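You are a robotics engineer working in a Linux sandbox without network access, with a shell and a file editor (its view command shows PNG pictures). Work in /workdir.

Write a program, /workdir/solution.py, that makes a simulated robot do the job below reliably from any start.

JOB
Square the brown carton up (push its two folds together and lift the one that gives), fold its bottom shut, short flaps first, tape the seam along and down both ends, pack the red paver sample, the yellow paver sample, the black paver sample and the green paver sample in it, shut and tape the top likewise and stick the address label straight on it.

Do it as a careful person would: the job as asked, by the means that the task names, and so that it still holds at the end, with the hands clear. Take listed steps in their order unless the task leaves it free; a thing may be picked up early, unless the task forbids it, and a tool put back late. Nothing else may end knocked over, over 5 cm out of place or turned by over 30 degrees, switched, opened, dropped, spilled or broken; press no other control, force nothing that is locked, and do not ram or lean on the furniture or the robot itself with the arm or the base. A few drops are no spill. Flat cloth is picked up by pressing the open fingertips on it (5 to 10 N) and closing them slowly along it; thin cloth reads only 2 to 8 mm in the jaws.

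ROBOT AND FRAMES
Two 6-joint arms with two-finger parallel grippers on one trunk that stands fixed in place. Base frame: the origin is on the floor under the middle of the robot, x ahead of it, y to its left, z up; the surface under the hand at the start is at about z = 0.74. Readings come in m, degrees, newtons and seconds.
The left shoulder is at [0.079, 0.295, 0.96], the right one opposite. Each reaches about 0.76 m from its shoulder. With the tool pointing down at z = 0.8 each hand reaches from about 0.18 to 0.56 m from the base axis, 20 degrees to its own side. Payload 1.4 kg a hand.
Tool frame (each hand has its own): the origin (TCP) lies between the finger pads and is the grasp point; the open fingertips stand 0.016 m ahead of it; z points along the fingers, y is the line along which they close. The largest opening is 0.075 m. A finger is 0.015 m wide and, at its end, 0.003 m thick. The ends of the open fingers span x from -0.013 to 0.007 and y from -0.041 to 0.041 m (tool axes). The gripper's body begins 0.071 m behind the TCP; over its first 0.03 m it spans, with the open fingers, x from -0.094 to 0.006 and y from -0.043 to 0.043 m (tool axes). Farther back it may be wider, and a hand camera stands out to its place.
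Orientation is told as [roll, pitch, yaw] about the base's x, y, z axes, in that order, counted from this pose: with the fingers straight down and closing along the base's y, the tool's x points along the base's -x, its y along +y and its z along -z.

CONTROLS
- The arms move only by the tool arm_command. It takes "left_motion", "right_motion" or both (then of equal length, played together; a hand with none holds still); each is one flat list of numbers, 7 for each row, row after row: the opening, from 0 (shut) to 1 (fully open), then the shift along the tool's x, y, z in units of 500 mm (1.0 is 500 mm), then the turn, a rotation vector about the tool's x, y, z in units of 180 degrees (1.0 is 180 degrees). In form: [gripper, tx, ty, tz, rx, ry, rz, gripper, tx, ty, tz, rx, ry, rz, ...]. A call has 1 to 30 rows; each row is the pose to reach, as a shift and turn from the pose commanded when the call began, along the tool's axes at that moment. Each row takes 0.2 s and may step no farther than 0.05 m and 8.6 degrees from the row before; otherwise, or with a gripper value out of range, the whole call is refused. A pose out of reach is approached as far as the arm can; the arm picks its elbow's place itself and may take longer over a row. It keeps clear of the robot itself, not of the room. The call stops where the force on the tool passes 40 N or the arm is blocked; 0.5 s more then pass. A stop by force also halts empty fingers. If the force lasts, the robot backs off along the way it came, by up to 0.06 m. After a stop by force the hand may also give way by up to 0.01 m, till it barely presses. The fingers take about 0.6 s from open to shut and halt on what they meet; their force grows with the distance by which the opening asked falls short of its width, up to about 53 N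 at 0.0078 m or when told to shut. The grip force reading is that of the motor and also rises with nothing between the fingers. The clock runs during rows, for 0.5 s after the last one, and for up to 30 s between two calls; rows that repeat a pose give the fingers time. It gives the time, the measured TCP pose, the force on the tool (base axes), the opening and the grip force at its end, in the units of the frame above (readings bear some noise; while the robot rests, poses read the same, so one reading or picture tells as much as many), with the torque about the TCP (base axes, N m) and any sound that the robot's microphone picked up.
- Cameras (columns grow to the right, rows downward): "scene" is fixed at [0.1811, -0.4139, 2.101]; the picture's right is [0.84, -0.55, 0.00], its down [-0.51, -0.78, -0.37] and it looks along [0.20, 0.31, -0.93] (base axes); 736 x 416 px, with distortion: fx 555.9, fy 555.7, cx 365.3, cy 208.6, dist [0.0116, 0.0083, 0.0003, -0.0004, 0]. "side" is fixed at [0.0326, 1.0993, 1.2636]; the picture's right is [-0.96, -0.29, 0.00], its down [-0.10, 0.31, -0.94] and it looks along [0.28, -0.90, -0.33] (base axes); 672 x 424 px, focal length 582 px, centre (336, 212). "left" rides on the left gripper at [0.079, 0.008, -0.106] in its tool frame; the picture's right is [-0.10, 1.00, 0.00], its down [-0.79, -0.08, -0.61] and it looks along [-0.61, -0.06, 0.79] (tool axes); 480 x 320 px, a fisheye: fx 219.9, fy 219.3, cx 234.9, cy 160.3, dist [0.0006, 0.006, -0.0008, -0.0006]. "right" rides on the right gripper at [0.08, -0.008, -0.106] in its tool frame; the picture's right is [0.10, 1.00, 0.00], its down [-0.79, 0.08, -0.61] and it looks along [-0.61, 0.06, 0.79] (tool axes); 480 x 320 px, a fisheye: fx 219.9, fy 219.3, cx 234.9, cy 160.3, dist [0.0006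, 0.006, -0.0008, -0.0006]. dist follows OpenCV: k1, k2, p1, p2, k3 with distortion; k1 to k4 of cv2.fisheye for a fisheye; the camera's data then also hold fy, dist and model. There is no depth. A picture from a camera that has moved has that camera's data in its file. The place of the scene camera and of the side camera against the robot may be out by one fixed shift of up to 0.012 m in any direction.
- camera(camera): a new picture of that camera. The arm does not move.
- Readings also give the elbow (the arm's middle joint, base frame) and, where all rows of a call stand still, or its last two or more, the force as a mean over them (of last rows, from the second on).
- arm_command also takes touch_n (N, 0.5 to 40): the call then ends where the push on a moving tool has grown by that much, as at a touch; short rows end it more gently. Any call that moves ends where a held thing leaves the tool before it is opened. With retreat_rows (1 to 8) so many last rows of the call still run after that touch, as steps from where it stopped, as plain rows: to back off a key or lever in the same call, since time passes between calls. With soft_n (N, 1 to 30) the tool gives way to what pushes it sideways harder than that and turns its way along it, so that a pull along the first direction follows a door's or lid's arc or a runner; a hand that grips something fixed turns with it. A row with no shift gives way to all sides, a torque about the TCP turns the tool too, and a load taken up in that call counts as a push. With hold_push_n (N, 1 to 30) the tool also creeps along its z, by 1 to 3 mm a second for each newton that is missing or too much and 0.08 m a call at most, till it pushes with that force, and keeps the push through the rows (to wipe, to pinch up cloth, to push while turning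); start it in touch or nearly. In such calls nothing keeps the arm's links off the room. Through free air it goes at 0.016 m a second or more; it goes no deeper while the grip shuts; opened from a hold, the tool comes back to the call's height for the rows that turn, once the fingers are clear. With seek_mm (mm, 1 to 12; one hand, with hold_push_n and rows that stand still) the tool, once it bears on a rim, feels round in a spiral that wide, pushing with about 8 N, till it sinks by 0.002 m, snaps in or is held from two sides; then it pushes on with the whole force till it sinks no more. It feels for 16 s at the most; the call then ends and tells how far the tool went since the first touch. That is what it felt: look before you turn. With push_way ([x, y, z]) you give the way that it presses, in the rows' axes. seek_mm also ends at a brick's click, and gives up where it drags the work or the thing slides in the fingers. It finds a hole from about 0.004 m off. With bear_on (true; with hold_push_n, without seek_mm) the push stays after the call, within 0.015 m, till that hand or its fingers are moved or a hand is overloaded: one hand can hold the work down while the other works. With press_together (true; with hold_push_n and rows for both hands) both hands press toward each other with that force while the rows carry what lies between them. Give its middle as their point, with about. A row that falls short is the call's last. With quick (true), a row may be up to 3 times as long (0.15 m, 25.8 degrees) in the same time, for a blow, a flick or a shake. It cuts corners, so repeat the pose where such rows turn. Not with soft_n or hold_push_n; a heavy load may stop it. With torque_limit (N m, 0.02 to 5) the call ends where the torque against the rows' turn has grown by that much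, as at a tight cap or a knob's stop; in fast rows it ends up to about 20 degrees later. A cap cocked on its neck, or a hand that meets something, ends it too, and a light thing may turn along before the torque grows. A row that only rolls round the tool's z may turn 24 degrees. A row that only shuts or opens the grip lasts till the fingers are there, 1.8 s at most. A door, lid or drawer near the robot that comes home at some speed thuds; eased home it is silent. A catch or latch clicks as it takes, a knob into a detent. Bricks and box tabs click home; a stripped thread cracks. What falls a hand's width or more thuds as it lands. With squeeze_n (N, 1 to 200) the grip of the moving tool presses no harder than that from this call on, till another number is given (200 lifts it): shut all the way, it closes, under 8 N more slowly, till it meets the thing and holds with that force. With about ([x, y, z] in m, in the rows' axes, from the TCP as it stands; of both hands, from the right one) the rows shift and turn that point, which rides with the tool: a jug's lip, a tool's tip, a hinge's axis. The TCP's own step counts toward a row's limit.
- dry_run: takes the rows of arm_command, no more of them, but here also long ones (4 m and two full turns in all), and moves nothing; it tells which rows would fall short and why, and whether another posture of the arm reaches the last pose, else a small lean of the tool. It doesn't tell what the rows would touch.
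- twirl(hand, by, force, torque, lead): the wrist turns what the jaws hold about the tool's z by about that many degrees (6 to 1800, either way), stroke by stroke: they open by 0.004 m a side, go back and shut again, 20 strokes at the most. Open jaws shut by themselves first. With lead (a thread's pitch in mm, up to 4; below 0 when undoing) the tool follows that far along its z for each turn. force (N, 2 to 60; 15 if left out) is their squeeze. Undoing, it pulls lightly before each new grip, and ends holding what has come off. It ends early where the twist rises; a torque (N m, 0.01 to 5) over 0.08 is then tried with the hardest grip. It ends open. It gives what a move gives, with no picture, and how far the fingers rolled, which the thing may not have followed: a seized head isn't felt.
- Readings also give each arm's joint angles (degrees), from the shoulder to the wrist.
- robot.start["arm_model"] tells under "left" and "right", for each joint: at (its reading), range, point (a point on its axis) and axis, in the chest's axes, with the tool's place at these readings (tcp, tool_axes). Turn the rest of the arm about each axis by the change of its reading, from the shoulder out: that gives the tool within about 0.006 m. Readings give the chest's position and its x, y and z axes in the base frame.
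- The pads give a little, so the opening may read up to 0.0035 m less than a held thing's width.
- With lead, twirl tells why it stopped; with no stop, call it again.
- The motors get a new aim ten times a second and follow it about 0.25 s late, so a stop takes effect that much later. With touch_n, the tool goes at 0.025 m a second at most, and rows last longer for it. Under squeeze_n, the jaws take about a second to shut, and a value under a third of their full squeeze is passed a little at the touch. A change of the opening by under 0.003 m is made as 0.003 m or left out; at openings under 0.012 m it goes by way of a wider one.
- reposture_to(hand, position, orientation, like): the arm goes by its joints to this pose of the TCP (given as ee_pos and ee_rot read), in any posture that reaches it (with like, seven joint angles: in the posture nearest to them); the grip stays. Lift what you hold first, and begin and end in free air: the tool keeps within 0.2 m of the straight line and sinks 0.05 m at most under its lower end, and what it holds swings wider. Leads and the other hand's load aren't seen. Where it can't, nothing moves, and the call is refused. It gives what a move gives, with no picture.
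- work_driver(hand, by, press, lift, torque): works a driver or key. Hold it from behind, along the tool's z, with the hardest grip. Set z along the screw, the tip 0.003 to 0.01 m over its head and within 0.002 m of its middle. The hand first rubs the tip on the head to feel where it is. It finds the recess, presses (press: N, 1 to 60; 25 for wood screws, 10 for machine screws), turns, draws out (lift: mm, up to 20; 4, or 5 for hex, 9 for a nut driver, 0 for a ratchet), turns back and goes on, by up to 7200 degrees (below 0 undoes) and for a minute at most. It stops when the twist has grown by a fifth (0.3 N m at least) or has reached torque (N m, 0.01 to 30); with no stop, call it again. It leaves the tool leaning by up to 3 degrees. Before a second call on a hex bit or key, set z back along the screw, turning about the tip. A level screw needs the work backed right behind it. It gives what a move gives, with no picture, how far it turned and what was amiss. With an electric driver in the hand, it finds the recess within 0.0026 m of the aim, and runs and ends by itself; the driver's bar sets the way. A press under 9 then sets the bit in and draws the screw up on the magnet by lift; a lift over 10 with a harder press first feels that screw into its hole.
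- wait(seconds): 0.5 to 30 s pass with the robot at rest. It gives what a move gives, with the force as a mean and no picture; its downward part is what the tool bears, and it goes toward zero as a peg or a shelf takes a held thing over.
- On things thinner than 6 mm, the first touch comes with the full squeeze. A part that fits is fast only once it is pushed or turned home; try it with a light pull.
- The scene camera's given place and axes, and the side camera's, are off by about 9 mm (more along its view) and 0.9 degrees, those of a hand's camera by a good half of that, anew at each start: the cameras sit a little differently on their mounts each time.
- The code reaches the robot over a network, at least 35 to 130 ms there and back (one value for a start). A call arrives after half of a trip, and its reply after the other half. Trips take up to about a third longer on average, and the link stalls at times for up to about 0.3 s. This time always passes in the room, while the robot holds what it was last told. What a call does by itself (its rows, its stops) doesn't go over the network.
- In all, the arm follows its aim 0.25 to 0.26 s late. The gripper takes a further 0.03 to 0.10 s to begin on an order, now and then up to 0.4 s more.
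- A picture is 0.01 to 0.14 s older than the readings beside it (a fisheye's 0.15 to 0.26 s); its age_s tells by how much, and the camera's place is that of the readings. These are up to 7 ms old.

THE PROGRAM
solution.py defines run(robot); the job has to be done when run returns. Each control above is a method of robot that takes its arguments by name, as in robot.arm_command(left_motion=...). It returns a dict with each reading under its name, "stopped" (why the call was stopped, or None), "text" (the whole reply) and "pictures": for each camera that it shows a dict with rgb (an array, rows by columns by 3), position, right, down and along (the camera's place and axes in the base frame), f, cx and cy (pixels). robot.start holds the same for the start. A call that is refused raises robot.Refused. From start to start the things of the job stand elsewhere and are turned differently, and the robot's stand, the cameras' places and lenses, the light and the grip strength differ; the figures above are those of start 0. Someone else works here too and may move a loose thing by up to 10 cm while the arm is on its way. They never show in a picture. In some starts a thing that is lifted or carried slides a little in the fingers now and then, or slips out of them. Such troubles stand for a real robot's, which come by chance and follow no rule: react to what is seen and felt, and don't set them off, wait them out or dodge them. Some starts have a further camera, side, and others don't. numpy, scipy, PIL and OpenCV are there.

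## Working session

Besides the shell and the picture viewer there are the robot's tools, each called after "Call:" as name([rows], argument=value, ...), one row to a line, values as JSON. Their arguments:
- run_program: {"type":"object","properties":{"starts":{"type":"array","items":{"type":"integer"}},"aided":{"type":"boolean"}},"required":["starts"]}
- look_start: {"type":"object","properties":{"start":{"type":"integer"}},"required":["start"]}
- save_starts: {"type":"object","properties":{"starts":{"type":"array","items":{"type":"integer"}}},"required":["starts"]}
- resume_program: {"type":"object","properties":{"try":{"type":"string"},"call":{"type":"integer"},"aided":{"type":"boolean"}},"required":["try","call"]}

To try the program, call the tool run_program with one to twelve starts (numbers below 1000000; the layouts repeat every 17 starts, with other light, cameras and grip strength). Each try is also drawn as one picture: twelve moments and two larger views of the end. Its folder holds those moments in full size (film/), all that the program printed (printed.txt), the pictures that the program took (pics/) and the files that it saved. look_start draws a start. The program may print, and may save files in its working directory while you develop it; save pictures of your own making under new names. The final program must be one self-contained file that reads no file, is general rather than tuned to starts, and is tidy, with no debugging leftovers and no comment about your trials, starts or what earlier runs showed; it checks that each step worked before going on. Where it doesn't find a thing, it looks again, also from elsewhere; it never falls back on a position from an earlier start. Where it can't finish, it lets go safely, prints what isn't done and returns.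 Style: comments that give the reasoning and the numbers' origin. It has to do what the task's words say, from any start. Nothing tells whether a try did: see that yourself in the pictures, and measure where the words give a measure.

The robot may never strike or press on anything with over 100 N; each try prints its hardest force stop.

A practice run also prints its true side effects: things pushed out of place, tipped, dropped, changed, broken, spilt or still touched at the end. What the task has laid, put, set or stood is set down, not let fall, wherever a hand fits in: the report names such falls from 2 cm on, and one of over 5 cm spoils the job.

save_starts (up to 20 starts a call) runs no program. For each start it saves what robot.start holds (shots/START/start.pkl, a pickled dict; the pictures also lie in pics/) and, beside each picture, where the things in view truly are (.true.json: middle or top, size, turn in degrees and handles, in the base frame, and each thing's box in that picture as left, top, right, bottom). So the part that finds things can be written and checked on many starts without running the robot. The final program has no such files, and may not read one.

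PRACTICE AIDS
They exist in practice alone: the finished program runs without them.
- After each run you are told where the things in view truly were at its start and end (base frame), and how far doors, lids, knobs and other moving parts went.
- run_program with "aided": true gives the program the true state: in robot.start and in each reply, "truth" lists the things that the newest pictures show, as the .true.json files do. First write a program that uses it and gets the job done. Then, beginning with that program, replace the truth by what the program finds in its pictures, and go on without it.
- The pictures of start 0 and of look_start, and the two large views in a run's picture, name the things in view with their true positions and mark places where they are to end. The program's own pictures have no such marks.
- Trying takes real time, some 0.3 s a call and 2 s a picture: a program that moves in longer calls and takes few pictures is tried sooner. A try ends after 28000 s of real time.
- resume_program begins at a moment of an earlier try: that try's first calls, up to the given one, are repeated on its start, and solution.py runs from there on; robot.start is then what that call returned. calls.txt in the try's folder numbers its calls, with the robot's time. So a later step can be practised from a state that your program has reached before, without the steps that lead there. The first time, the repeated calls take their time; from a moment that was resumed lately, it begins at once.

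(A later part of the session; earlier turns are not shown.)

```bash
cd /workdir/dev; cat see.py dbg.py dry.py dryall.sh xh.py show.py
```

```text
from flaps import *
from collections import namedtuple
from scipy.optimize import minimize

# Lowest and highest log_colour of each kind of surface, counted from the table's green.
COLOURS = {'card': ((-1.6, -0.24, 0.28), (0.5, 0.02, 1.4)), 'red': ((-1.3, -0.9, 0.34), (0.4, -0.24, 1.6)),
           'yellow': ((-0.8, 0.02, 0.5), (0.7, 0.4, 1.6)), 'green': ((-0.9, 0.07, -0.15), (0.4, 0.4, 0.3)),
           'black': ((-1.7, -0.3, -0.07), (-0.24, -0.09, 0.2)), 'white': ((0.35, -0.3, -0.25), (2, 0, 0.25)),
           'table': ((-0.75, -0.22, -0.13), (0.35, 0.07, 0.25))}
BLEND = vec(0.12, 0.05, 0.1)


def likeness(picture, kind):
    low, high = (np.float32(v) for v in COLOURS[kind])
    inside = (np.minimum(picture.colour - low, high - picture.colour) / np.float32(BLEND)).min(-1)
    return np.clip(inside + 0.5, 0, 1)


def evidence(picture, kind):
    """+1 where a pixel speaks for a thing of that kind, -1 where against it, 0 where an arm is in the way."""
    own = likeness(picture, kind)
    against = np.minimum(likeness(picture, 'table'), 1 - own) if kind == 'card' else 1 - own
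    return (own - against) * picture.free


def table_green(pictures):
    grid, found = Grid(0.004), []
    for p in pictures:
        C = blur(log_colour(p.sample(p.rgb, grid.points(TABLE))), 1.0)
        C = C[table_mask(C) & (np.linalg.norm(grid.xy - p.pose.p[:2], axis=-1) < 1.6 * (p.pose.p[2] - TABLE))]
        found.append(C[C[:, 1] >= np.median(C[:, 1])] if len(C) else C)
    return np.median(np.concatenate(found), 0)


def prepare(picture, green, balls):
    """Colours counted from the table's, and the pixels that the arms (balls) leave free."""
    C = log_colour(picture.rgb) - np.float32(green)
    S = blur(C, 2.0)
    table = (np.abs(S[..., 1]) < 0.04) & (np.abs(S[..., 2]) < 0.07)
    if picture.fisheye and table.mean() > 0.03:     # the hand cameras set their exposure anew for each picture
        C[..., 0] -= np.percentile(S[..., 0][table], 55)
    near = np.linalg.norm(balls[:, None, :3] - balls[:, :3], axis=-1) < 0.05
    balls = ((balls[:, None] + balls) / 2)[np.triu(near)]
    local = picture.pose.inv() @ balls[:, :3]
    dist = np.linalg.norm(local, axis=1)
    free = np.ones(C.shape[:2], np.uint8)
    for (u, v), r, d, z in zip(picture.lens(local), balls[:, 3], dist, local[:, 2]):
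        if z > 0.25 * d and d > r + 0.03:
            cv2.circle(free, (int(u), int(v)), int(picture.f[0] * (r + 0.004 + 0.006 * d) / d * 1.1), 0, -1)
    if picture.fisheye:
        v, u = np.indices(free.shape)
        free[np.hypot(u - picture.c[0], v - picture.c[1]) > 1.03 * picture.f[0]] = 0
    picture.colour, picture.free = C, free.astype(np.float32)
    return picture


def on_table(x, y, yaw):
    return Pose((x, y, TABLE), rot(Z, yaw))


def yaw_of(T):
    return np.degrees(np.arctan2(T.R[1, 0], T.R[0, 0]))


def brick(x, y, z):
    return np.array([(a, b, c) for a in x for b in y for c in z])


def drum(x, y, r, z):
    return np.array([(x + r * np.cos(a), y + r * np.sin(a), c) for a in np.arange(16) * np.pi / 8 for c in z])


# Things as lists of convex parts, standing on z = 0.
PAVER = [brick((-0.0375, 0.0375), (-0.0225, 0.0225), (0, 0.035))]
LABEL = [brick((-0.057, 0.057), (-0.038, 0.038), (0.075,))]
GUN = [drum(-0.105, 0.06, 0.037, (0.055,)), brick((-0.295, -0.164), (0.022, 0.044), (0.013, 0.045))]
FLAT = [brick((-0.11, 0.26), (-0.124, 0.124), (0, 0.007))]


def lying(corner):
    """The opened carton on its front wall; corner is the angle at its left fold."""
    a = np.radians(np.clip(corner, 2, 110))
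    top = 0.153 * vec(np.cos(a), 0, np.sin(a))
    floor = brick((-LONG, LONG), (-0.124, 0.124), (0,))
    return [np.r_[floor, floor + top]]


def standing(H, flaps, corner=90):
    """Four walls up to H, and those flaps that stand or lean at a given angle."""
    skew = np.array([[1, 0, 0], [np.cos(np.radians(corner)), np.sin(np.radians(corner)), 0], [0, 0, 1]])
    parts = []
    for side, turn in SIDES.items():
        out, across = ((LONG, WIDE) if turn % 180 == 0 else (WIDE, LONG))
        R = rot(Z, turn)
        parts.append(brick((out - 0.0015, out + 0.0015), (-across, across), (0, H)) @ R.T)
        if side in flaps:
            parts.append(hinge(side, flaps[side], H) @ (brick((-0.0015, 0.0015), (0.003 - across, across - 0.003), (0, FLAP)) @ R.T))
    if not flaps:
        parts = [np.concatenate(parts)]
    return [p @ skew for p in parts]


class Window:
    """A picture's evidence as a plain pinhole camera at its place sees it, aimed at a ball of the room."""

    def __init__(self, picture, kind, centre, radius, step):
        z = centre - picture.pose.p
        d = np.linalg.norm(z)
        x = unit(np.cross(picture.pose.R[:, 1], z))
        self.pose, self.f = Pose(picture.pose.p, np.column_stack([x, np.cross(z / d, x), z / d])), d / step
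        self.half = int(self.f * min(radius / np.sqrt(max(d * d - radius * radius, 1e-6)), 1.5))
        v, u = np.indices((2 * self.half + 1,) * 2) - self.half
        self.image = picture.sample(evidence(picture, kind), self.pose @ np.stack([u, v, 0 * u + self.f], -1))

    def cover(self, parts):
        mask = np.zeros(self.image.shape, np.uint8)
        for part in parts:
            P = (part - self.pose.p) @ self.pose.R
            uv = (P[:, :2] / np.maximum(P[:, 2:], 0.01) * self.f + self.half) * 16
            cv2.fillConvexPoly(mask, cv2.convexHull(uv.astype(np.int32)), 1, shift=4)
        return mask > 0


Fit = namedtuple('Fit', 'pose values share area')


def fit(pictures, kind, shape, guess, extra=(), reach=0.03):
    """Pose on the table at which shape(*extra) best covers the pixels of its kind; extra holds (guess, spread) in degrees.
    Also gives the extra values and the share of the thing's visible pixels that have its colour."""
    parts = shape(*(e[0] for e in extra))
    points = np.concatenate(parts)
    centre = (points.min(0) + points.max(0)) / 2
    size = np.linalg.norm(points - centre, axis=1).max()
    step = 0.0005 + size / 200
    windows = [Window(p, kind, guess @ centre, size + reach, step) for p in pictures]
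    scale = vec(0.01, 0.01, np.degrees(0.01 / size), *(e[1] for e in extra))

    def place(z):
        x = z * scale
        return guess @ Pose().turned(Z, x[2], centre).shifted(x[0], x[1], 0), x[3:] + [e[0] for e in extra]

    def covered(z):
        T, values = place(z)
        placed_parts = [T @ p for p in (shape(*values) if extra else parts)]
        return np.concatenate([w.image[w.cover(placed_parts)] for w in windows])

    # What the pictures leave open stays near the guess: a step of one scale costs as much as a strip 1 mm wide along the thing.
    cost = lambda z: (np.hypot(z, 0.3).sum() * size * 0.001 / step ** 2) - covered(z).sum()
    z = np.zeros(len(scale))
    for wide in (reach / 0.02, 0.5):
        z = minimize(cost, z, method='Nelder-Mead', options=dict(initial_simplex=np.r_[[z], z + wide * np.eye(len(z))], xatol=0.03, fatol=1e9)).x
    w = covered(z)
    return Fit(*place(z), w[w > 0].sum() / max(np.abs(w).sum(), 0.2 * len(w) / len(windows), 1), w.sum() * step ** 2)


def search(pictures, kind, parts, turns, allowed, skip=()):
    """Best place for a thing, by the outline of its top, among the places that allowed(xy) passes; skip lists blocks that it cannot be in."""
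    grid = Grid(0.004, (0.12, 0.85))
    P = grid.points(TABLE + max(p[:, 2].max() for p in parts))
    total, count = 0, 0.3
    for p in pictures:
        steep = np.float32(np.linalg.norm(P[..., :2] - p.pose.p[:2], axis=-1) < 1.2 * (p.pose.p[2] - P[0, 0, 2]))
        total, count = total + p.sample(evidence(p, kind), P) * steep, count + p.sample(p.free, P) * steep
    seen = np.float32(total / count)
    for T, half in skip:
        seen[(np.abs((P - T.p) @ T.R)[..., :2] < half[:2]).all(-1)] = -0.3
    n = int(max(np.linalg.norm(p[:, :2], axis=1).max() for p in parts) / grid.step) + 5
    best, barred = [], ~allowed(grid.xy)
    for yaw in turns:
        inside = np.zeros((2 * n + 1,) * 2, np.uint8)
        for p in parts:
            cv2.fillConvexPoly(inside, cv2.convexHull(np.int32(np.round((p @ rot(Z, yaw).T)[:, 1::-1] / grid.step)) + n), 1)
        ring = np.float32(dilate(inside, 4) & ~dilate(inside, 1))
        score = cv2.filter2D(seen, -1, inside / np.float32(inside.sum()) - 0.6 * ring / ring.sum(), borderType=cv2.BORDER_CONSTANT) - 9 * barred
        best.append((score.max(), *grid.xy[np.unravel_index(score.argmax(), score.shape)], yaw))
    return on_table(*max(best)[1:])


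def table_limits(scene):
    """x of the table's near edge (the first row of the map that is largely green) and of the white board behind the work."""
    grid = Grid(0.004, (0.12, 0.9), (-0.45, 0.3))
    P, x = grid.points(TABLE), grid.xy[:, 0, 0]
    green = scene.sample(np.float32(blur(scene.colour, 1.0)[..., 1] > -0.08), P).mean(1)
    white = scene.sample(likeness(scene, 'white') * scene.free, P)[:, grid.xy[0, :, 1] < -0.03].mean(1)
    edge = x[np.argmax(green > 0.25)]
    return edge, np.r_[x[(white > 0.15) & (x > edge + 0.35)], edge + 0.5].min()
"""Development helpers: logging, picture saving, checkpoints."""
import pickle, time, os, traceback
import cv2, numpy as np
np.set_printoptions(precision=3, suppress=True, linewidth=200)
S = dict(n=0, t=0.0, truth=None, t0=time.time(), npic=0, tag='')
def say(*a):
    with open('log.txt', 'a') as f: print(f"[{S['n']}|{S['t']:.0f}]", *a, file=f)
class Spy:
    def __init__(self, robot):
        self._r = robot; self.start = robot.start; self.Refused = robot.Refused; S['truth'] = robot.start.get('truth')
    def __getattr__(self, name):
        def f(**kw):
            r = getattr(self._r, name)(**kw); S['n'] += 1
            S['t'] = r.get('time_s', S['t']); S['truth'] = r.get('truth', S['truth']); S['last'] = r
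            odd = [f'{k}: {v}' for k, v in r.items() if k not in ('text', 'truth', 'pictures', 'time_s', 'taken') and not any(w in k for w in ('mean force', 'stops so far', 'stopped in', '_ee_', '_ft_', '_grip_w', '_grasp_f', 'joint', 'elbow', 'chest')) and v]
            if odd: say('ODD', name, odd)
            with open('trace.txt', 'a') as g: print(S['n'], name, {k: v for k, v in kw.items() if 'motion' not in k}, r['text'].replace('\n', '; '), file=g)
            for c, p in r.get('pictures', {}).items():
                n = f"p{S['n']:03d}_{S['tag']}_{c}"
                cv2.imwrite(n + '.png', p['rgb'][..., ::-1])
                pickle.dump(({k: v for k, v in p.items() if k != 'rgb'}, S['truth']), open(n + '.pk', 'wb'))
            return r
        return f
def snap(rig, tag, *cams):
    S['tag'] = tag
    out = [rig.look(c) for c in cams or ('scene', 'side')]
    S['tag'] = ''
    return out
def thing(name):
    t = [t for t in S['truth'] or [] if t['name'] == name]
    return t[0] if t else None
def angles():
    return ' '.join(f"{''.join(w[0] for w in t['name'].split()[2:])if 'back b' not in t['name'] else 'Kbf'}={t['now']:.0f}".replace('btf', 'Ktf') for t in sorted(S['truth'] or [], key=lambda t: t['name'][-8:]) if 'now' in t)
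def carton():
    t = thing('brown carton'); i = thing('brown carton inside')
    return f"carton {t and (t['centre'], t['yaw'], t['tilt'])} in {i and (i.get('top', i.get('centre')), i['yaw'])} | {angles()}"
def state(a):
    return f"{a.side[0]} at{a.at} err{((a.at.p - a.goal.p) * 1000).round(1)} {a.at.gap(a.goal)[1]:.1f}d F{a.force.round(0)} w{a.width * 1000:.1f}"
def checkpoint(name, obj):
    rig = obj if hasattr(obj, 'robot') else obj.rig
    r, rig.robot = rig.robot, None
    pickle.dump((S['n'], obj), open(f'ck_{name}.pkl', 'wb')); rig.robot = r
    say('checkpoint', name, 'call', S['n'], 'real', round(time.time() - S['t0']))
def restore(run, name, robot):
    S['n'], obj = pickle.load(open(f'/workdir/runs/{run}/ck_{name}.pkl', 'rb'))
    rig = obj if hasattr(obj, 'robot') else obj.rig
    rig.robot = robot; S['obj'] = obj
    return obj
def guarded(f):
    def run(robot):
        try: f(Spy(robot))
        except Exception:
            say(traceback.format_exc()[-900:]); print(traceback.format_exc()[-200:])
            if 'obj' in S: checkpoint('crash', S['obj'])
        say('end real', round(time.time() - S['t0']))
    return run
def cam_pose(arm, eye, target, free=lambda T: True):
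    """A reachable hand pose whose camera sits at eye and sees target in the upper middle of its picture."""
    from kin import Pose, unit, rot, X, Z
    best = None
    z = unit(np.asarray(target) - eye)
    x0 = unit(np.cross(z, Z + 0.01 * X))
    for a in range(0, 360, 10):
        x = rot(z, a) @ x0
        for tilt in (10, 20):
            C = Pose(eye, np.column_stack([x, np.cross(z, x), z])).turned(x, -tilt)
            T = C @ arm.mount.inv()
            if arm.margin(T) > 2 and free(T):
                s = min(arm.margin(T), 10) - abs(arm.joints_for(T)[5]) * 0.02
                if best is None or s > best[0]: best = s, T

def torques(a):
    """Joint deflection (deg) and joint torque from the reported wrench."""
    q = a.kin.inverse(a.cmd)
    return (a.q - q), a.kin.jacobian(a.q).T @ np.r_[a.force, a.torque]

def wall():
    t = [t['now'] if 'back wall' not in t['name'] else 180 - t['now'] for t in S['truth'] if 'wall' in t['name'] and 'now' in t]
    c = thing('brown carton')
    return t and round(t[0], 1), c and (c['centre'], c['yaw'], c['tilt'])
def truth_blocks(T=None):
    from kin import Pose, rot, Z
    return [(t['name'], Pose(t['centre'], rot(Z, t['yaw'])), np.array(t['size']) / 2) for t in T or S['truth'] if 'size' in t and 'centre' in t and 'carton' not in t['name']]
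def clear(arm, T, blocks):
    from shape import arm_balls, from_block
    b = arm_balls(arm.kin, T, arm.opening * 0.075)
    return min((round(float(from_block(b, P, h).min()), 3), n) for n, P, h in blocks), int(arm.margin(T))
"""Offline run of the whole job on the known layouts with a perfect robot and perfect sight."""
import sys, pickle, time, traceback; sys.path.insert(0, '/workdir/dev')
import job, dbg
from job import *
from fake import Fake
LAY = pickle.load(open('/workdir/dev/layouts.pkl', 'rb'))
GUESS = {9: (0.24, 0.72), 13: (0.24, 0.72), 14: (0.31, 0.78), 15: (0.21, 0.68), 16: (0.25, 0.72)}
class Pic:
    free = np.ones((2, 2), np.float32); colour = np.zeros((2, 2, 3), np.float32)
    def sample(self, im, P): return np.zeros(P.shape[:-1])
class Bot(Fake):
    def reply(self, **kw):
        r = super().reply(**kw)
        for s in self.T:
            if self.w[s] < 1e-6 and getattr(self, 'job', None):
                f = sys._getframe(1); name = None
                while f:
                    if f.f_code.co_name == 'take' and f.f_locals['arm'].side == s: name = f.f_locals['name']
                    f = f.f_back
                a = getattr(self.job.rig, s); name = name or (a in self.job.held and self.job.held[a][0])
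                if name: r[s + '_grip_width'] = 0.022 if name == 'gun' else 0.045
        return r
    def sync(self): pass
    def arm_command(self, **kw):
        self.rig = None; r = super().arm_command(**kw); r['heard'] = 'rip snap'; return r
def nocarry(a, Q, fixed):
    C, r = body_balls(a, Q); n = len(hand_balls(0))
    g = np.where((r < 0.01) | ((np.arange(len(r)) >= n) & (r < 0.04)), 1, C[..., 2] - TABLE + 0.01 - r).min()
    return min(g, *(min(from_block(np.c_[c, r], T, h).min() for c in C) for T, h in fixed))
t8 = np.linspace(0, 1, 8)[:, None]
def links(a, q):
    T, P, A = a.kin.frames(q); p = [P[2], P[3], P[4], T @ vec(-0.044, 0, -0.07), T.p]
    return np.array([a + t8 * (b - a) for a, b in zip(p, p[1:])])
OK = np.array([[148, 142, 140, 133], [142, 138, 131, 131], [140, 131, 115, 92], [133, 131, 92, 45]]) / 1000
def guard(a, b): return (np.linalg.norm(a[:, None, :, None] - b[None, :, None], axis=-1).min((2, 3)) - OK).min()
def watch(j, bot):
    rig, move = j.rig, j.rig.move; bot.seen = []
    def spy(paths, **kw):
        r = move(paths, **kw)
        f = sys._getframe(1)
        while f and (not f.f_code.co_filename.endswith('job.py') or f.f_code.co_name in ('travel', 'park', 'release', 'lay')): f = f.f_back
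        if f and hasattr(j, 'wall'):
            fixed = j.blocks('box', 'carton', 'gun', *PAVERS, *['label'] * (f.f_code.co_name == 'label')) + [PLATFORM]
            n = max(map(len, paths.values())); idx = sorted({*range(0, n, 2), n - 1})
            Q = {a: np.array([a.joints_for(paths[a][min(i, len(paths[a]) - 1)] if a in paths else a.goal) for i in idx]) for a in rig.arms}
            B = [body_balls(a, Q[a]) for a in rig.arms]
            gap = min(between(*[np.c_[C[i], r] for C, r in B]) for i in range(len(idx)))
            if len(paths) == 2 or 1: gap = min(gap, 0.012 + min(guard(*[links(a, Q[a][i]) for a in rig.arms]) for i in range(len(idx))))
            bot.seen.append((f'{f.f_code.co_name}:{f.f_lineno}', {a.side: int(a.kin.room(Q[a]).min()) for a in paths}, gap, bot.t, min(nocarry(a, Q[a], fixed) for a in paths)))
        for a in rig.arms: a.q = a.joints_for(a.goal)
        return r
    rig.move = spy
class Dry(Job):
    def look(self, *a): return [Pic()]
    def find(self, name, *a):
        return True
    def see_tube(self, F, corner, *a): return F, corner
    def see_box(self, flaps, *a, corner=None): return corner or 0
    def survey(self):
        T, lim = LAY[self.lay]; self.edge, self.wall = lim or GUESS[self.lay]; p = list(PAVERS)
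        self.at['gun'] = on_table(0.53, -0.57, 10).along(0.1415, -0.051, 0)
        for t in T:
            x, y = t['centre'][:2]
            if t['name'] == 'paver sample': self.at[p.pop(0)] = on_table(x, y, t['yaw'] + 90)
            if t['name'] == 'address label': self.at['label'] = on_table(x, y, t['yaw'] + 90)
            if t['name'] == 'brown carton': self.at['carton'] = on_table(x, y, t['yaw'])
            if t['name'] == 'red tape gun': self.at['gun'] = on_table(x, y, t['yaw']).along(0.1415, -0.051, 0)
        self.rig.park()
job.fit = lambda pictures, kind, shape, guess, extra=(), **k: Fit(guess, [e[0] for e in extra], 1, 1)
def dry(lay, verbose=True):
    bot = Bot(pickle.load(open('/workdir/shots/9/start.pkl', 'rb'))); j = Dry(bot); j.lay = lay; bot.job, bot.rig = j, j.rig; t0 = time.time(); err = ''; watch(j, bot)
    try:
        for name, step in j.steps(): step()
    except Failed as e: err = 'FAILED %s %s: %s' % (name, [f'{f.name}:{f.lineno}' for f in traceback.extract_tb(e.__traceback__) if f.filename.endswith('job.py')], e)
    except Exception: err = traceback.format_exc()[-700:]
    f = lambda T: '(%.2f %.2f %.0f)' % (*T.p[:2], yaw_of(T))
    bad = {}
    for n, m, gap, t, g in bot.seen:
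        for k, v, lim in [(s[0], v, 10) for s, v in m.items()] + [('gap', int(gap * 1000), 20), ('fix', int(g * 1000), 10)]:
            if v < lim: bad[n + k] = min(v, bad.get(n + k, 99))
    print(lay, f(j.spot), f(j.flat_spot), hasattr(j, 'gun_spot') and f(j.gun_spot), 't', round(bot.t), 'cpu', round(time.time() - t0), 'puts', sum(l[0].startswith('put') for l in bot.seen) // 4, 'nudges', sum(l[0].startswith('nudge') for l in bot.seen), 'slides', sum(l[0].startswith('slide') for l in bot.seen), ' '.join(f'{k}={v}' for k, v in bad.items()), err, flush=True)
    return bot, j
if __name__ == '__main__':
    for lay in map(int, sys.argv[1:]): dry(lay)
cd /workdir/dev; export OMP_NUM_THREADS=1 OPENBLAS_NUM_THREADS=1; echo ${@:-0 1 2 3 4 5 6 7 8 9 10 11 12 13 14 15 16} | tr ' ' '\n' | xargs -P2 -n1 python dry.py 2>&1 | sort -n
"""experiment helpers"""
from plan import *
from dbg import *
def body():
    a, b = (thing('brown carton ' + k) for k in ('left wall', 'right wall'))
    if not (a and b): return None
    a, b = a['centre'], b['centre']; d = np.subtract(b, a); c = (np.add(a, b)) / 2
    return Pose((c[0], c[1], 0.74), rot(Z, np.degrees(np.arctan2(d[1], d[0]))))
def bs():
    b = body()
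    return b and '(%.3f %.3f %.0f)' % (b.p[0], b.p[1], np.degrees(np.arctan2(b.R[1, 0], b.R[0, 0])))
def arc(B, H, n, a, R3, r=0.05, w=0.0, off=0.005, f=0.0):
    d = 0.11 if n % 180 == 0 else 0.075
    P = Pose(R=rot(Z, n)) @ Pose((d, 0, H), rot(Y, -a))
    return pushing(B @ tip_at(P @ vec(off, w, r), R3), B.R @ P.R @ vec(-f, 0, 0), TIP)
def rel(B, a):
    return f"{a.side[0]} tip{(B.inv() @ (a.at @ TIP) * 1000).round()} err{(B.R.T @ (a.at.p - a.goal.p) * 1000).round()} F{(B.R.T @ a.force).round()}"
def flap(n, a, H):
    d = 0.11 if n % 180 == 0 else 0.075
    return Pose(R=rot(Z, n)) @ Pose((d, 0, H), rot(Y, -a)) @ Pose(R=rot(Z, -n))
GRIP_B = Pose((-0.178, 0.033, -0.004), rot(Y, -20) @ rot(Z, 180) @ DOWN)
GUN_UP = np.column_stack([-Z, X, -Y])
def gun_at(B, x, z, lean, fx=0, fz=0, y=0, grip=GRIP_B):
    return pushing(B @ Pose((x, y, z), rot(Y, -lean) @ GUN_UP) @ grip, B.R @ vec(fx, 0, fz), grip.inv().p)
def gun_rel(B, R, grip=GRIP_B):
    G = B.inv() @ R.at @ grip.inv(); w = np.degrees(rotvec(G.R @ GUN_UP.T))
    return f"roller{(G.p * 1000).round()} lean {-w[1]:.0f} roll {w[0]:.0f} yaw {w[2]:.0f} F{(B.R.T @ R.force).round()}"
def extra():
    return [{k: v for k, v in t.items() if k != 'box'} for t in S['truth'] or [] if 'tape' in t['name'] or 'strip' in t['name']]
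"""Compact view of a run's log: python dev/show.py RUN [from-regex] [max lines]"""
import sys, re, glob
d = sorted(glob.glob('/workdir/runs/' + (sys.argv[1] if len(sys.argv) > 1 else '') + '*'))[-1]
lines = open(d + '/log.txt').read().split('\n'); pat = sys.argv[2] if len(sys.argv) > 2 else ''; n = int(sys.argv[3]) if len(sys.argv) > 3 else 200
i = next((i for i, l in enumerate(lines) if re.search(pat, l)), 0); out = []
def flaps(l):
    v = dict(re.findall(r'(\w+)=(-?\d+)', l))
    return ' '.join(f'{k}{v[k]}' for k in ('lw', 'rbf', 'lbf', 'fbf', 'Kbf', 'rtf', 'ltf', 'ftf', 'Ktf') if k in v and (abs(int(v[k])) > 2 or k == 'lw'))
for l in lines[i:]:
    if not l.startswith('[') or 'checkpoint' in l and 'crash' in l or 'Traceback' in l: continue
    l = re.sub(r'\[ +', '[', re.sub(r' +', ' ', l))
    if ' snap ' in l:
        m = re.search(r'\((.*?)\)', l); t = ' | ' + (m.group(1).replace('0.', '.') if m else '') + ' ' + flaps(l)
        if out: out[-1] += t
        continue
    if ' ODD ' in l and 'stopped' in l: continue
    if ' FIT ' in l: l = re.sub(r' wall .*', '', l)[:150].replace('0.', '.')
    out.append(l.replace('fold_right_flap', 'SR').replace('fold_left_flap', 'SL').replace('fold_long_flaps', 'G').replace("('err', array(", 'err').replace(' w0.0', '').rstrip()[:190])
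print(d); print('\n'.join(out[:n]))
```

```bash
cd /workdir; ls runs | tail -20
```

```text
073_start58
073_start60
073_start62
073_start64
073_start66
073_start67
074_start60
075_start51
075_start52
075_start53
075_start54
075_start56
075_start57
075_start58
075_start60
075_start62
075_start64
075_start66
075_start67
076_start52
```

```bash
cd /workdir; python dev/show.py 076_start52 "" 120 | cut -c1-230
```

```text
/workdir/runs/076_start52
[74|0] resumed /workdir/runs/075_start52/ck_02.key 0.00019999999999997797
[75|0] SEE carton True (0.458 -0.174 -90) err[-2, 1]), 0, 'tilt', 0) share 0.99
[76|134] slide_carton:492 l e[-2 -2 2] F[-1 0 1]
[77|139] slide_carton:492 r e[1 1 2] F[-2 0 1]
[80|139] SEE carton True (0.459 -0.175 -89) err[-1, 0]), 1, 'tilt', 0) share 0.99
[81|144] slide_carton:496 l e[8 1 0] F[1 4 1] r e[9 17 6] F[-2 0 4]
[82|145] slide_carton:497 l e[0 -1 -4] F[0 -1 -4] r e[3 1 5] F[-3 -1 1]
[83|147] slide_carton:498 l e[-2 1 -4] F[2 -1 -2] r e[-1 1 -5] F[3 0 -1]
[84|147] SEE carton True (0.449 -0.166 -75) err[-1, 1]), 1, 'tilt', 0) share 0.97
[85|150] slide_carton:492 l e[0 0 0] F[0 0 0]
[86|153] slide_carton:492 r e[-1 0 2] F[-7 0 2]
[89|153] SEE carton True (0.449 -0.167 -75) err[-1, 0]), 1, 'tilt', 0) share 0.99
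[90|156] slide_carton:496 l e[0 3 0] F[0 5 2] r e[5 9 3] F[-1 -2 3]
[91|158] slide_carton:497 l e[-1 0 -4] F[1 0 -3] r e[3 0 4] F[-2 -1 2]
[92|160] slide_carton:498 l e[-3 0 -4] F[1 -1 -2] r e[-5 0 -8] F[1 -1 -1]
[93|160] SEE carton True (0.447 -0.162 -71) err[-1, 1]), 0, 'tilt', 0) share 0.99
[94|161] ? l e[0 2 -6] F[0 -1 -2]
[95|164] ? r e[-3 -1 -7] F[3 -1 -1]
[98|164] SEE carton True (0.446 -0.162 -71) err[-2, 1]), 0, 'tilt', 0) share 0.99
[99|168] ? l e[-6 18 0] F[-3 10 17] r e[1 -7 1] F[0 -4 4]
[100|170] ? l e[-1 7 1] F[-7 16 15] r e[-12 16 -8] F[6 -13 0] | .468 -.225 -73 z749 lw2
[101|170] 14 (2.0, ([0.445, -0.153, 0.743], -73.0, 1)) l at(0.4015 -0.0398 0.7531 | -36.6 0.2 19.6) err[-1.3 7.3 1.1] 1.4d F[-7. 16. 15.] r at(0.5139 -0.3984 0.7621 | 4.4 -20.1 18.9) err[-12
[102|171] ? l e[-1 7 1] F[-8 16 16] r e[-13 16 -10] F[8 -13 -1] | .468 -.225 -73 z751 lw2
[103|171] 14 0.026 (2.0, ([0.445, -0.153, 0.745], -73.0, 2)) l at(0.4015 -0.0398 0.7531 | -36.6 0.1 19.6) err[-1.2 7.2 1.1] 1.4d F[-8. 16. 16.] r at(0.5134 -0.3983 0.7678 | 4.5 -19.9 18.8) e
[104|173] ? l e[-1 7 1] F[-7 16 15] r e[-13 16 -10] F[9 -12 -1] | .467 -.225 -73 z752 lw2
[105|173] 14 0.034 (2.0, ([0.445, -0.153, 0.748], -73.0, 3)) l at(0.4018 -0.0401 0.7534 | -36.7 0.1 19.6) err[-0.9 6.9 1.3] 1.4d F[-7. 16. 15.] r at(0.5128 -0.3982 0.7763 | 4.6 -19.8 18.8) e
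[106|174] ? l e[-1 7 1] F[-7 16 16] r e[-14 17 -9] F[5 -12 -1] | .467 -.225 -73 z754 lw2
[107|174] 14 0.042 (2.0, ([0.445, -0.153, 0.75], -73.0, 4)) l at(0.4016 -0.0401 0.7530 | -36.6 0.1 19.6) err[-1.1 7. 0.9] 1.4d F[-7. 16. 16.] r at(0.5118 -0.3978 0.7850 | 4.8 -19.6 18.7) err
[108|176] ? l e[-1 7 1] F[-7 17 16] r e[-15 17 -9] F[7 -13 0] | .466 -.224 -73 z755 lw2
[109|176] 14 0.05 (2.0, ([0.445, -0.153, 0.752], -73.0, 6)) l at(0.4016 -0.0401 0.7530 | -36.6 0.1 19.6) err[-1.1 6.9 0.9] 1.4d F[-7. 17. 16.] r at(0.5111 -0.3975 0.7926 | 4.9 -19.5 18.7) er
[110|180] ? l e[-4 1 -6] F[1 -1 0] r e[-4 3 -9] F[4 -1 -1]
[111|180] SEE carton True (0.445 -0.154 -72) err[-1, -1]), 1, 'tilt', 0) share 1.00
[112|184] slide_carton:492 l e[-2 0 0] F[-1 1 1]
[113|187] slide_carton:492 r e[-2 1 4] F[-8 4 0]
[116|187] SEE carton True (0.445 -0.152 -72) err[-1, 1]), 1, 'tilt', 0) share 0.99
[117|190] slide_carton:496 l e[4 -12 14] F[-2 1 3] r e[-9 9 0] F[-5 2 1]
[118|192] slide_carton:497 l e[0 -4 3] F[2 -2 -1] r e[1 -1 6] F[-3 2 2]
[119|194] slide_carton:498 l e[-5 0 -5] F[1 0 -2] r e[-3 1 -7] F[5 -4 -2]
[120|194] SEE carton True (0.442 -0.149 -72) err[-2, 0]), 0, 'tilt', 0) share 0.99
[121|197] slide_carton:492 l e[-5 3 -10] F[0 0 -3]
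[122|199] slide_carton:492 r e[-5 1 -11] F[-1 -1 -1]
[125|199] SEE carton True (0.443 -0.148 -72) err[-1, 1]), 0, 'tilt', 0) share 0.99
[126|201] slide_carton:496 l e[0 0 0] F[2 -2 0] r e[0 0 0] F[-5 4 2] STOP stopped in row 8 (left hand): the force on the tool passed its limit at 40 N (the readings
[127|203] slide_carton:498 l e[-2 2 -5] F[1 0 -2] r e[-3 1 -12] F[4 -1 -1]
[128|203] SEE carton True (0.442 -0.149 -72) err[-2, 0]), 0, 'tilt', 0) share 0.99
[129|206] slide_carton:492 l e[-6 4 -9] F[0 -1 -4]
[130|207] slide_carton:492 r e[0 -3 1] F[-6 3 2]
[133|207] SEE carton True (0.443 -0.149 -72) err[-1, 0]), 0, 'tilt', 0) share 0.99
[134|210] slide_carton:496 l e[5 -10 15] F[-2 0 2] r e[-14 10 -1] F[-5 1 5]
[135|212] slide_carton:497 l e[0 -2 3] F[2 -2 -2] r e[-1 -2 1] F[0 1 2]
[136|214] slide_carton:498 l e[-5 3 -4] F[0 -1 -2] r e[-3 -1 -12] F[0 -1 0]
[137|214] SEE carton True (0.440 -0.145 -72) err[-1, 0]), 0, 'tilt', 0) share 0.99
[138|216] ? l e[-2 2 -5] F[2 -1 -3]
[139|219] ? r e[-3 -2 -14] F[1 0 -2]
[142|219] SEE carton True (0.440 -0.144 -72) err[-1, 1]), 0, 'tilt', 0) share 0.99
[143|222] ? l e[-9 18 0] F[-4 10 18] r e[3 -13 1] F[0 -5 4]
[144|225] ? l e[-7 10 2] F[-9 19 16] r e[-16 21 -13] F[9 -14 -1] | .460 -.202 -74 z749 lw2
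[145|225] 17 (2.0, ([0.439, -0.13, 0.742], -74.0, 0)) l at(0.3922 -0.0188 0.7536 | -36.4 1.3 18.2) err[-6.5 9.5 1.6] 2.1d F[-9. 19. 16.] r at(0.5001 -0.3770 0.7570 | 6.2 -19.8 17.9) err[-15.
[146|226] ? l e[-5 9 2] F[-8 19 16] r e[-14 20 -13] F[7 -14 -1] | .460 -.203 -74 z750 lw2
[147|226] 17 0.026 (2.0, ([0.44, -0.131, 0.745], -74.0, 1)) l at(0.3934 -0.0197 0.7541 | -36.7 1.1 18.1) err[-5.3 8.7 2.1] 1.7d F[-8. 19. 16.] r at(0.5012 -0.3775 0.7646 | 6.0 -20.0 18.0) er
[148|227] ? l e[-6 8 2] F[-8 19 16] r e[-14 20 -12] F[8 -15 -1] | .461 -.203 -74 z752 lw2
[149|227] 17 0.034 (2.0, ([0.44, -0.131, 0.747], -74.0, 2)) l at(0.3932 -0.0204 0.7537 | -36.8 1.0 18.0) err[-5.5 7.9 1.7] 1.6d F[-8. 19. 16.] r at(0.5018 -0.3776 0.7734 | 6.0 -19.9 18.0) er
[150|229] ? l e[-5 7 2] F[-7 18 15] r e[-14 20 -12] F[7 -13 0] | .461 -.204 -74 z754 lw2
[151|229] 17 0.042 (2.0, ([0.441, -0.132, 0.75], -74.0, 4)) l at(0.3935 -0.0212 0.7538 | -36.9 0.8 17.9) err[-5.2 7.1 1.8] 1.4d F[-7. 18. 15.] r at(0.5021 -0.3777 0.7816 | 6.1 -19.9 17.9) er
[152|230] ? l e[-5 7 2] F[-8 18 15] r e[-14 20 -11] F[7 -14 0] | .461 -.204 -74 z756 lw2
[153|230] 17 0.05 (2.0, ([0.441, -0.132, 0.752], -74.0, 5)) l at(0.3938 -0.0216 0.7536 | -37.0 0.7 17.9) err[-5. 6.7 1.5] 1.3d F[-8. 18. 15.] r at(0.5017 -0.3775 0.7912 | 6.0 -20.0 18.0) err
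[154|234] ? l e[-5 2 -5] F[0 0 -2] r e[-5 1 -14] F[3 -1 -2]
[155|234] SEE carton True (0.441 -0.133 -73) err[-1, 0]), 1, 'tilt', 0) share 0.99
[156|238] slide_carton:492 l e[-5 3 -1] F[-2 1 1]
[157|241] slide_carton:492 r e[-2 0 -2] F[-3 1 1]
[160|241] SEE carton True (0.441 -0.132 -73) err[-1, 1]), 1, 'tilt', 0) share 0.99
[161|245] slide_carton:496 l e[2 -9 12] F[-1 1 1] r e[-20 20 -1] F[-2 0 4]
[162|247] slide_carton:497 l e[0 -3 3] F[1 -1 -1] r e[-2 1 3] F[-7 4 1]
[163|248] slide_carton:498 l e[-5 1 -5] F[0 -1 -1] r e[-4 2 -12] F[4 -2 -1]
[164|248] SEE carton True (0.439 -0.133 -73) err[-2, 0]), 0, 'tilt', 0) share 0.99
[165|252] slide_carton:492 l e[-4 4 -7] F[2 -1 -3]
[166|253] slide_carton:492 r e[-5 3 -14] F[-1 0 -2]
[169|253] SEE carton True (0.440 -0.133 -73) err[-1, 0]), 0, 'tilt', 0) share 0.99
[170|257] slide_carton:496 l e[4 -10 15] F[0 1 2] r e[-21 22 -1] F[-3 1 4]
[171|258] slide_carton:497 l e[-1 -2 3] F[0 0 -1] r e[-1 1 2] F[-3 2 2]
[172|260] slide_carton:498 l e[-6 2 -6] F[0 -1 -3] r e[-4 3 -11] F[1 -1 0]
[173|260] SEE carton True (0.438 -0.129 -73) err[-1, 1]), 0, 'tilt', 0) share 0.99
[174|265] slide_carton:492 l e[-5 5 -8] F[0 -1 -4]
[175|266] slide_carton:492 r e[-4 2 -13] F[2 -1 -2]
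[178|266] SEE carton True (0.438 -0.130 -73) err[-1, 0]), 0, 'tilt', 0) share 0.99
[179|270] slide_carton:496 l e[3 -11 14] F[-1 1 2] r e[-22 24 -1] F[-10 6 5]
[180|272] slide_carton:497 l e[0 -3 4] F[0 -1 -1] r e[1 -1 1] F[2 -1 1]
[181|273] slide_carton:498 l e[-5 1 -4] F[1 -1 -2] r e[-3 1 -10] F[4 -2 0]
[182|273] SEE carton True (0.436 -0.127 -73) err[-1, 0]), 0, 'tilt', 0) share 0.99
[183|275] ? l e[-1 3 -5] F[3 -1 -2]
[184|278] ? r e[-4 -1 -13] F[1 0 -1]
[187|278] SEE carton True (0.436 -0.126 -73) err[-1, 1]), 0, 'tilt', 0) share 0.99
[188|282] ? l e[-8 19 0] F[-4 10 18] r e[3 -14 1] F[1 -6 6]
[189|284] ? l e[-3 7 2] F[-10 22 16] r e[-15 19 -12] F[9 -18 -1] | .451 -.189 -74 z749 lw2
[190|284] 20 (2.3, ([0.431, -0.117, 0.742], -74.0, 0)) l at(0.3937 -0.0033 0.7544 | -37.3 0.4 17.1) err[-2.9 6.7 2.4] 0.8d F[-10. 22. 16.] r at(0.4919 -0.3622 0.7575 | 6.1 -19.9 17.3) err[-1
[191|286] ? l e[-2 6 2] F[-9 20 14] r e[-15 19 -11] F[8 -17 -1] | .451 -.189 -74 z754 lw6
[192|286] 20 0.026 (6.1, ([0.431, -0.117, 0.742], -74.0, 0)) l at(0.3942 -0.0041 0.7543 | -37.5 0.2 17.0) err[-2.3 6. 2.2] 0.6d F[-9. 20. 14.] r at(0.4919 -0.3622 0.7672 | 6.1 -19.9 17.3) er
[193|287] ? l e[-2 5 2] F[-9 20 15] r e[-15 19 -10] F[8 -18 1] | .452 -.190 -74 z758 lw9
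[194|287] 20 0.034 (9.3, ([0.432, -0.119, 0.742], -74.0, 0)) l at(0.3950 -0.0050 0.7542 | -37.7 0.0 17.0) err[-1.5 5. 2.1] 0.4d F[-9. 20. 15.] r at(0.4923 -0.3624 0.7754 | 6.1 -19.8 17.3) er
[195|288] ? l e[-1 4 2] F[-8 20 14] r e[-15 19 -9] F[6 -18 0] | .452 -.191 -75 z762 lw13
[196|288] 20 0.042 (12.8, ([0.432, -0.12, 0.742], -74.0, 0)) l at(0.3959 -0.0064 0.7543 | -38.0 -0.3 16.9) err[-0.7 3.7 2.3] 0.5d F[-8. 20. 14.] r at(0.4924 -0.3625 0.7844 | 6.2 -19.7 17.2) 
[196|288] end real 577
```

```bash
cd /workdir; grep -n "^126 \|^127 \|^121 " runs/076_start52/trace.txt | cut -c1-1500; grep -h "STOP" runs/075_start*/log.txt | sed 's/.*STOP//' | cut -c1-120 | sed 's/row [0-9]*/row N/' | sort | uniq -c | sort -rn | head -20
```

```text
47:121 arm_command {} time_s: 197.4; left_ee_pos: [0.3883, -0.0156, 0.7947]; left_ee_rot: [-53.7, 0.3, 23.6]; left_ft_force: [-0.4, 0.1, -3.2]; left_ft_torque: [0.07, 0.04, -0.02]; left_grip_width: 0.0; left_grasp_force: 34.8; left_joint angles: [29.0, 39.1, 0.0, 126.2, -32.5, 60.6, 65.9]; left_elbow: [0.2229, 0.209, 1.1651]; right_ee_pos: [0.5352, -0.442, 0.8033]; right_ee_rot: [28.9, -0.4, -42.9]; right_ft_force: [3.7, -3.4, -1.5]; right_ft_torque: [0.0, 0.07, 0.03]; right_grip_width: 0.0; right_grasp_force: 39.6; right_joint angles: [-27.0, 61.4, 0.0, 57.1, 52.5, 62.4, 18.0]; right_elbow: [0.2842, -0.4139, 1.086]; left joints allow a turn about the tool's z of: [190.0, -50.0]; chest position: [-0.0003, -0.0001, 0.9601]; chest axes: [[1.0, 0.0, 0.0], [0.0, 1.0, 0.0], [0.0, 0.0, 1.0]]
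52:126 arm_command {} time_s: 201.1; left_ee_pos: [0.3967, -0.0249, 0.7542]; left_ee_rot: [-54.3, -0.2, 24.8]; left_ft_force: [2.1, -1.9, -0.2]; left_ft_torque: [0.05, 0.11, 0.03]; left_grip_width: 0.0; left_grasp_force: 35.0; left_joint angles: [29.9, 48.8, 0.0, 122.9, -40.4, 62.1, 67.4]; left_elbow: [0.249, 0.1912, 1.1341]; right_ee_pos: [0.5211, -0.4233, 0.7602]; right_ee_rot: [29.1, -1.7, -42.0]; right_ft_force: [-5.0, 3.9, 1.7]; right_ft_torque: [-0.04, 0.0, 0.0]; right_grip_width: 0.0; right_grasp_force: 39.2; right_joint angles: [-25.7, 59.2, 0.0, 71.8, 38.5, 62.6, 18.4]; right_elbow: [0.2819, -0.4073, 1.0951]; left joints allow a turn about the tool's z of: [190.0, -50.0]; right joints allow a turn about the tool's z of: [100.0, -140.0]; chest position: [-0.0003, -0.0001, 0.9601]; chest axes: [[1.0, 0.0001, 0.0], [-0.0001, 1.0, 0.0], [0.0, 0.0, 1.0]]; stops so far: 1, the hardest at 40 N; stopped in row 8 (left hand): the force on the tool passed its limit at 40 N (the readings are from after the stop); the commanded pose is now the measured one
53:127 arm_command {} time_s: 202.7; left_ee_pos: [0.3949, -0.0226, 0.7995]; left_ee_rot: [-53.7, 0.3, 24.7]; left_ft_force: [1.1, -0.4, -2.2]; left_ft_torque: [-0.04, -0.03, 0.08]; left_grip_width: 0.0; left_grasp_force: 34.5; left_joint angles: [29.7, 39.0, 0.0, 124.6, -31.4, 61.8, 67.3]; left_elbow: [0.222, 0.2081, 1.1651]; right_ee_pos: [0.5182, -0.422, 0.7987]; right_ee_rot: [28.5, 0.2, -41.9]; right_ft_force: [3.8, -0.8, -0.9]; right_ft_torque: [0.0, 0.06, -0.01]; right_grip_width: 0.0; right_grasp_force: 39.1; right_joint angles: [-25.7, 56.2, 0.0, 68.2, 47.2, 62.7, 18.3]; right_elbow: [0.276, -0.4041, 1.107]; left joints allow a turn about the tool's z of: [190.0, -50.0]; right joints allow a turn about the tool's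 z of: [100.0, -140.0]; chest position: [-0.0003, -0.0001, 0.9601]; chest axes: [[1.0, 0.0, 0.0], [0.0, 1.0, 0.0], [0.0, 0.0, 1.0]]; stops so far: 1, the hardest at 40 N
     14  stopped in row N (right hand): the arm was blocked; the commanded pose is now the measure 
      4  stopped in row N (left hand): the arm was blocked (hand on something outside); the comman 
      3  stopped in row N (left hand): the force on the tool passed its limit at 40 N (the readings 
      3  stopped in row N (left hand): the arm was blocked; the commanded pose is now the measured  
      2  stopped in row N (left hand): the arm was blocked; the commanded pose is now the measured 
      2  right hand out of reach, approached as far as the arm can: row N (row 3: the arm would mee 
      2  right hand out of reach, approached as far as the arm can: row N (row 1: the arm would mee 
      1  stopped in row N (left hand): the arm was blocked (hand on something outside); the command 
      1  right hand out of reach, approached as far as the arm can: row N (row 9: the arm would mee 
      1  right hand out of reach, approached as far as the arm can: row N (row 8: the arm would mee 
      1  right hand out of reach, approached as far as the arm can: row N (row 7: the arm would mee 
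      1  right hand out of reach, approached as far as the arm can: row N (row 6: the arm would mee 
      1  right hand out of reach, approached as far as the arm can: row N (row 20: the arm would m 
      1  right hand out of reach, approached as far as the arm can: row N (row 13: the arm would m 
      1  right hand out of reach, approached as far as the arm can: row N (row 10: the arm would m 
      1  left hand out of reach, approached as far as the arm can: row N (row 28: the arm would me 
      1  left hand out of reach, approached as far as the arm can: row N (row 1: the arm would meet 
```

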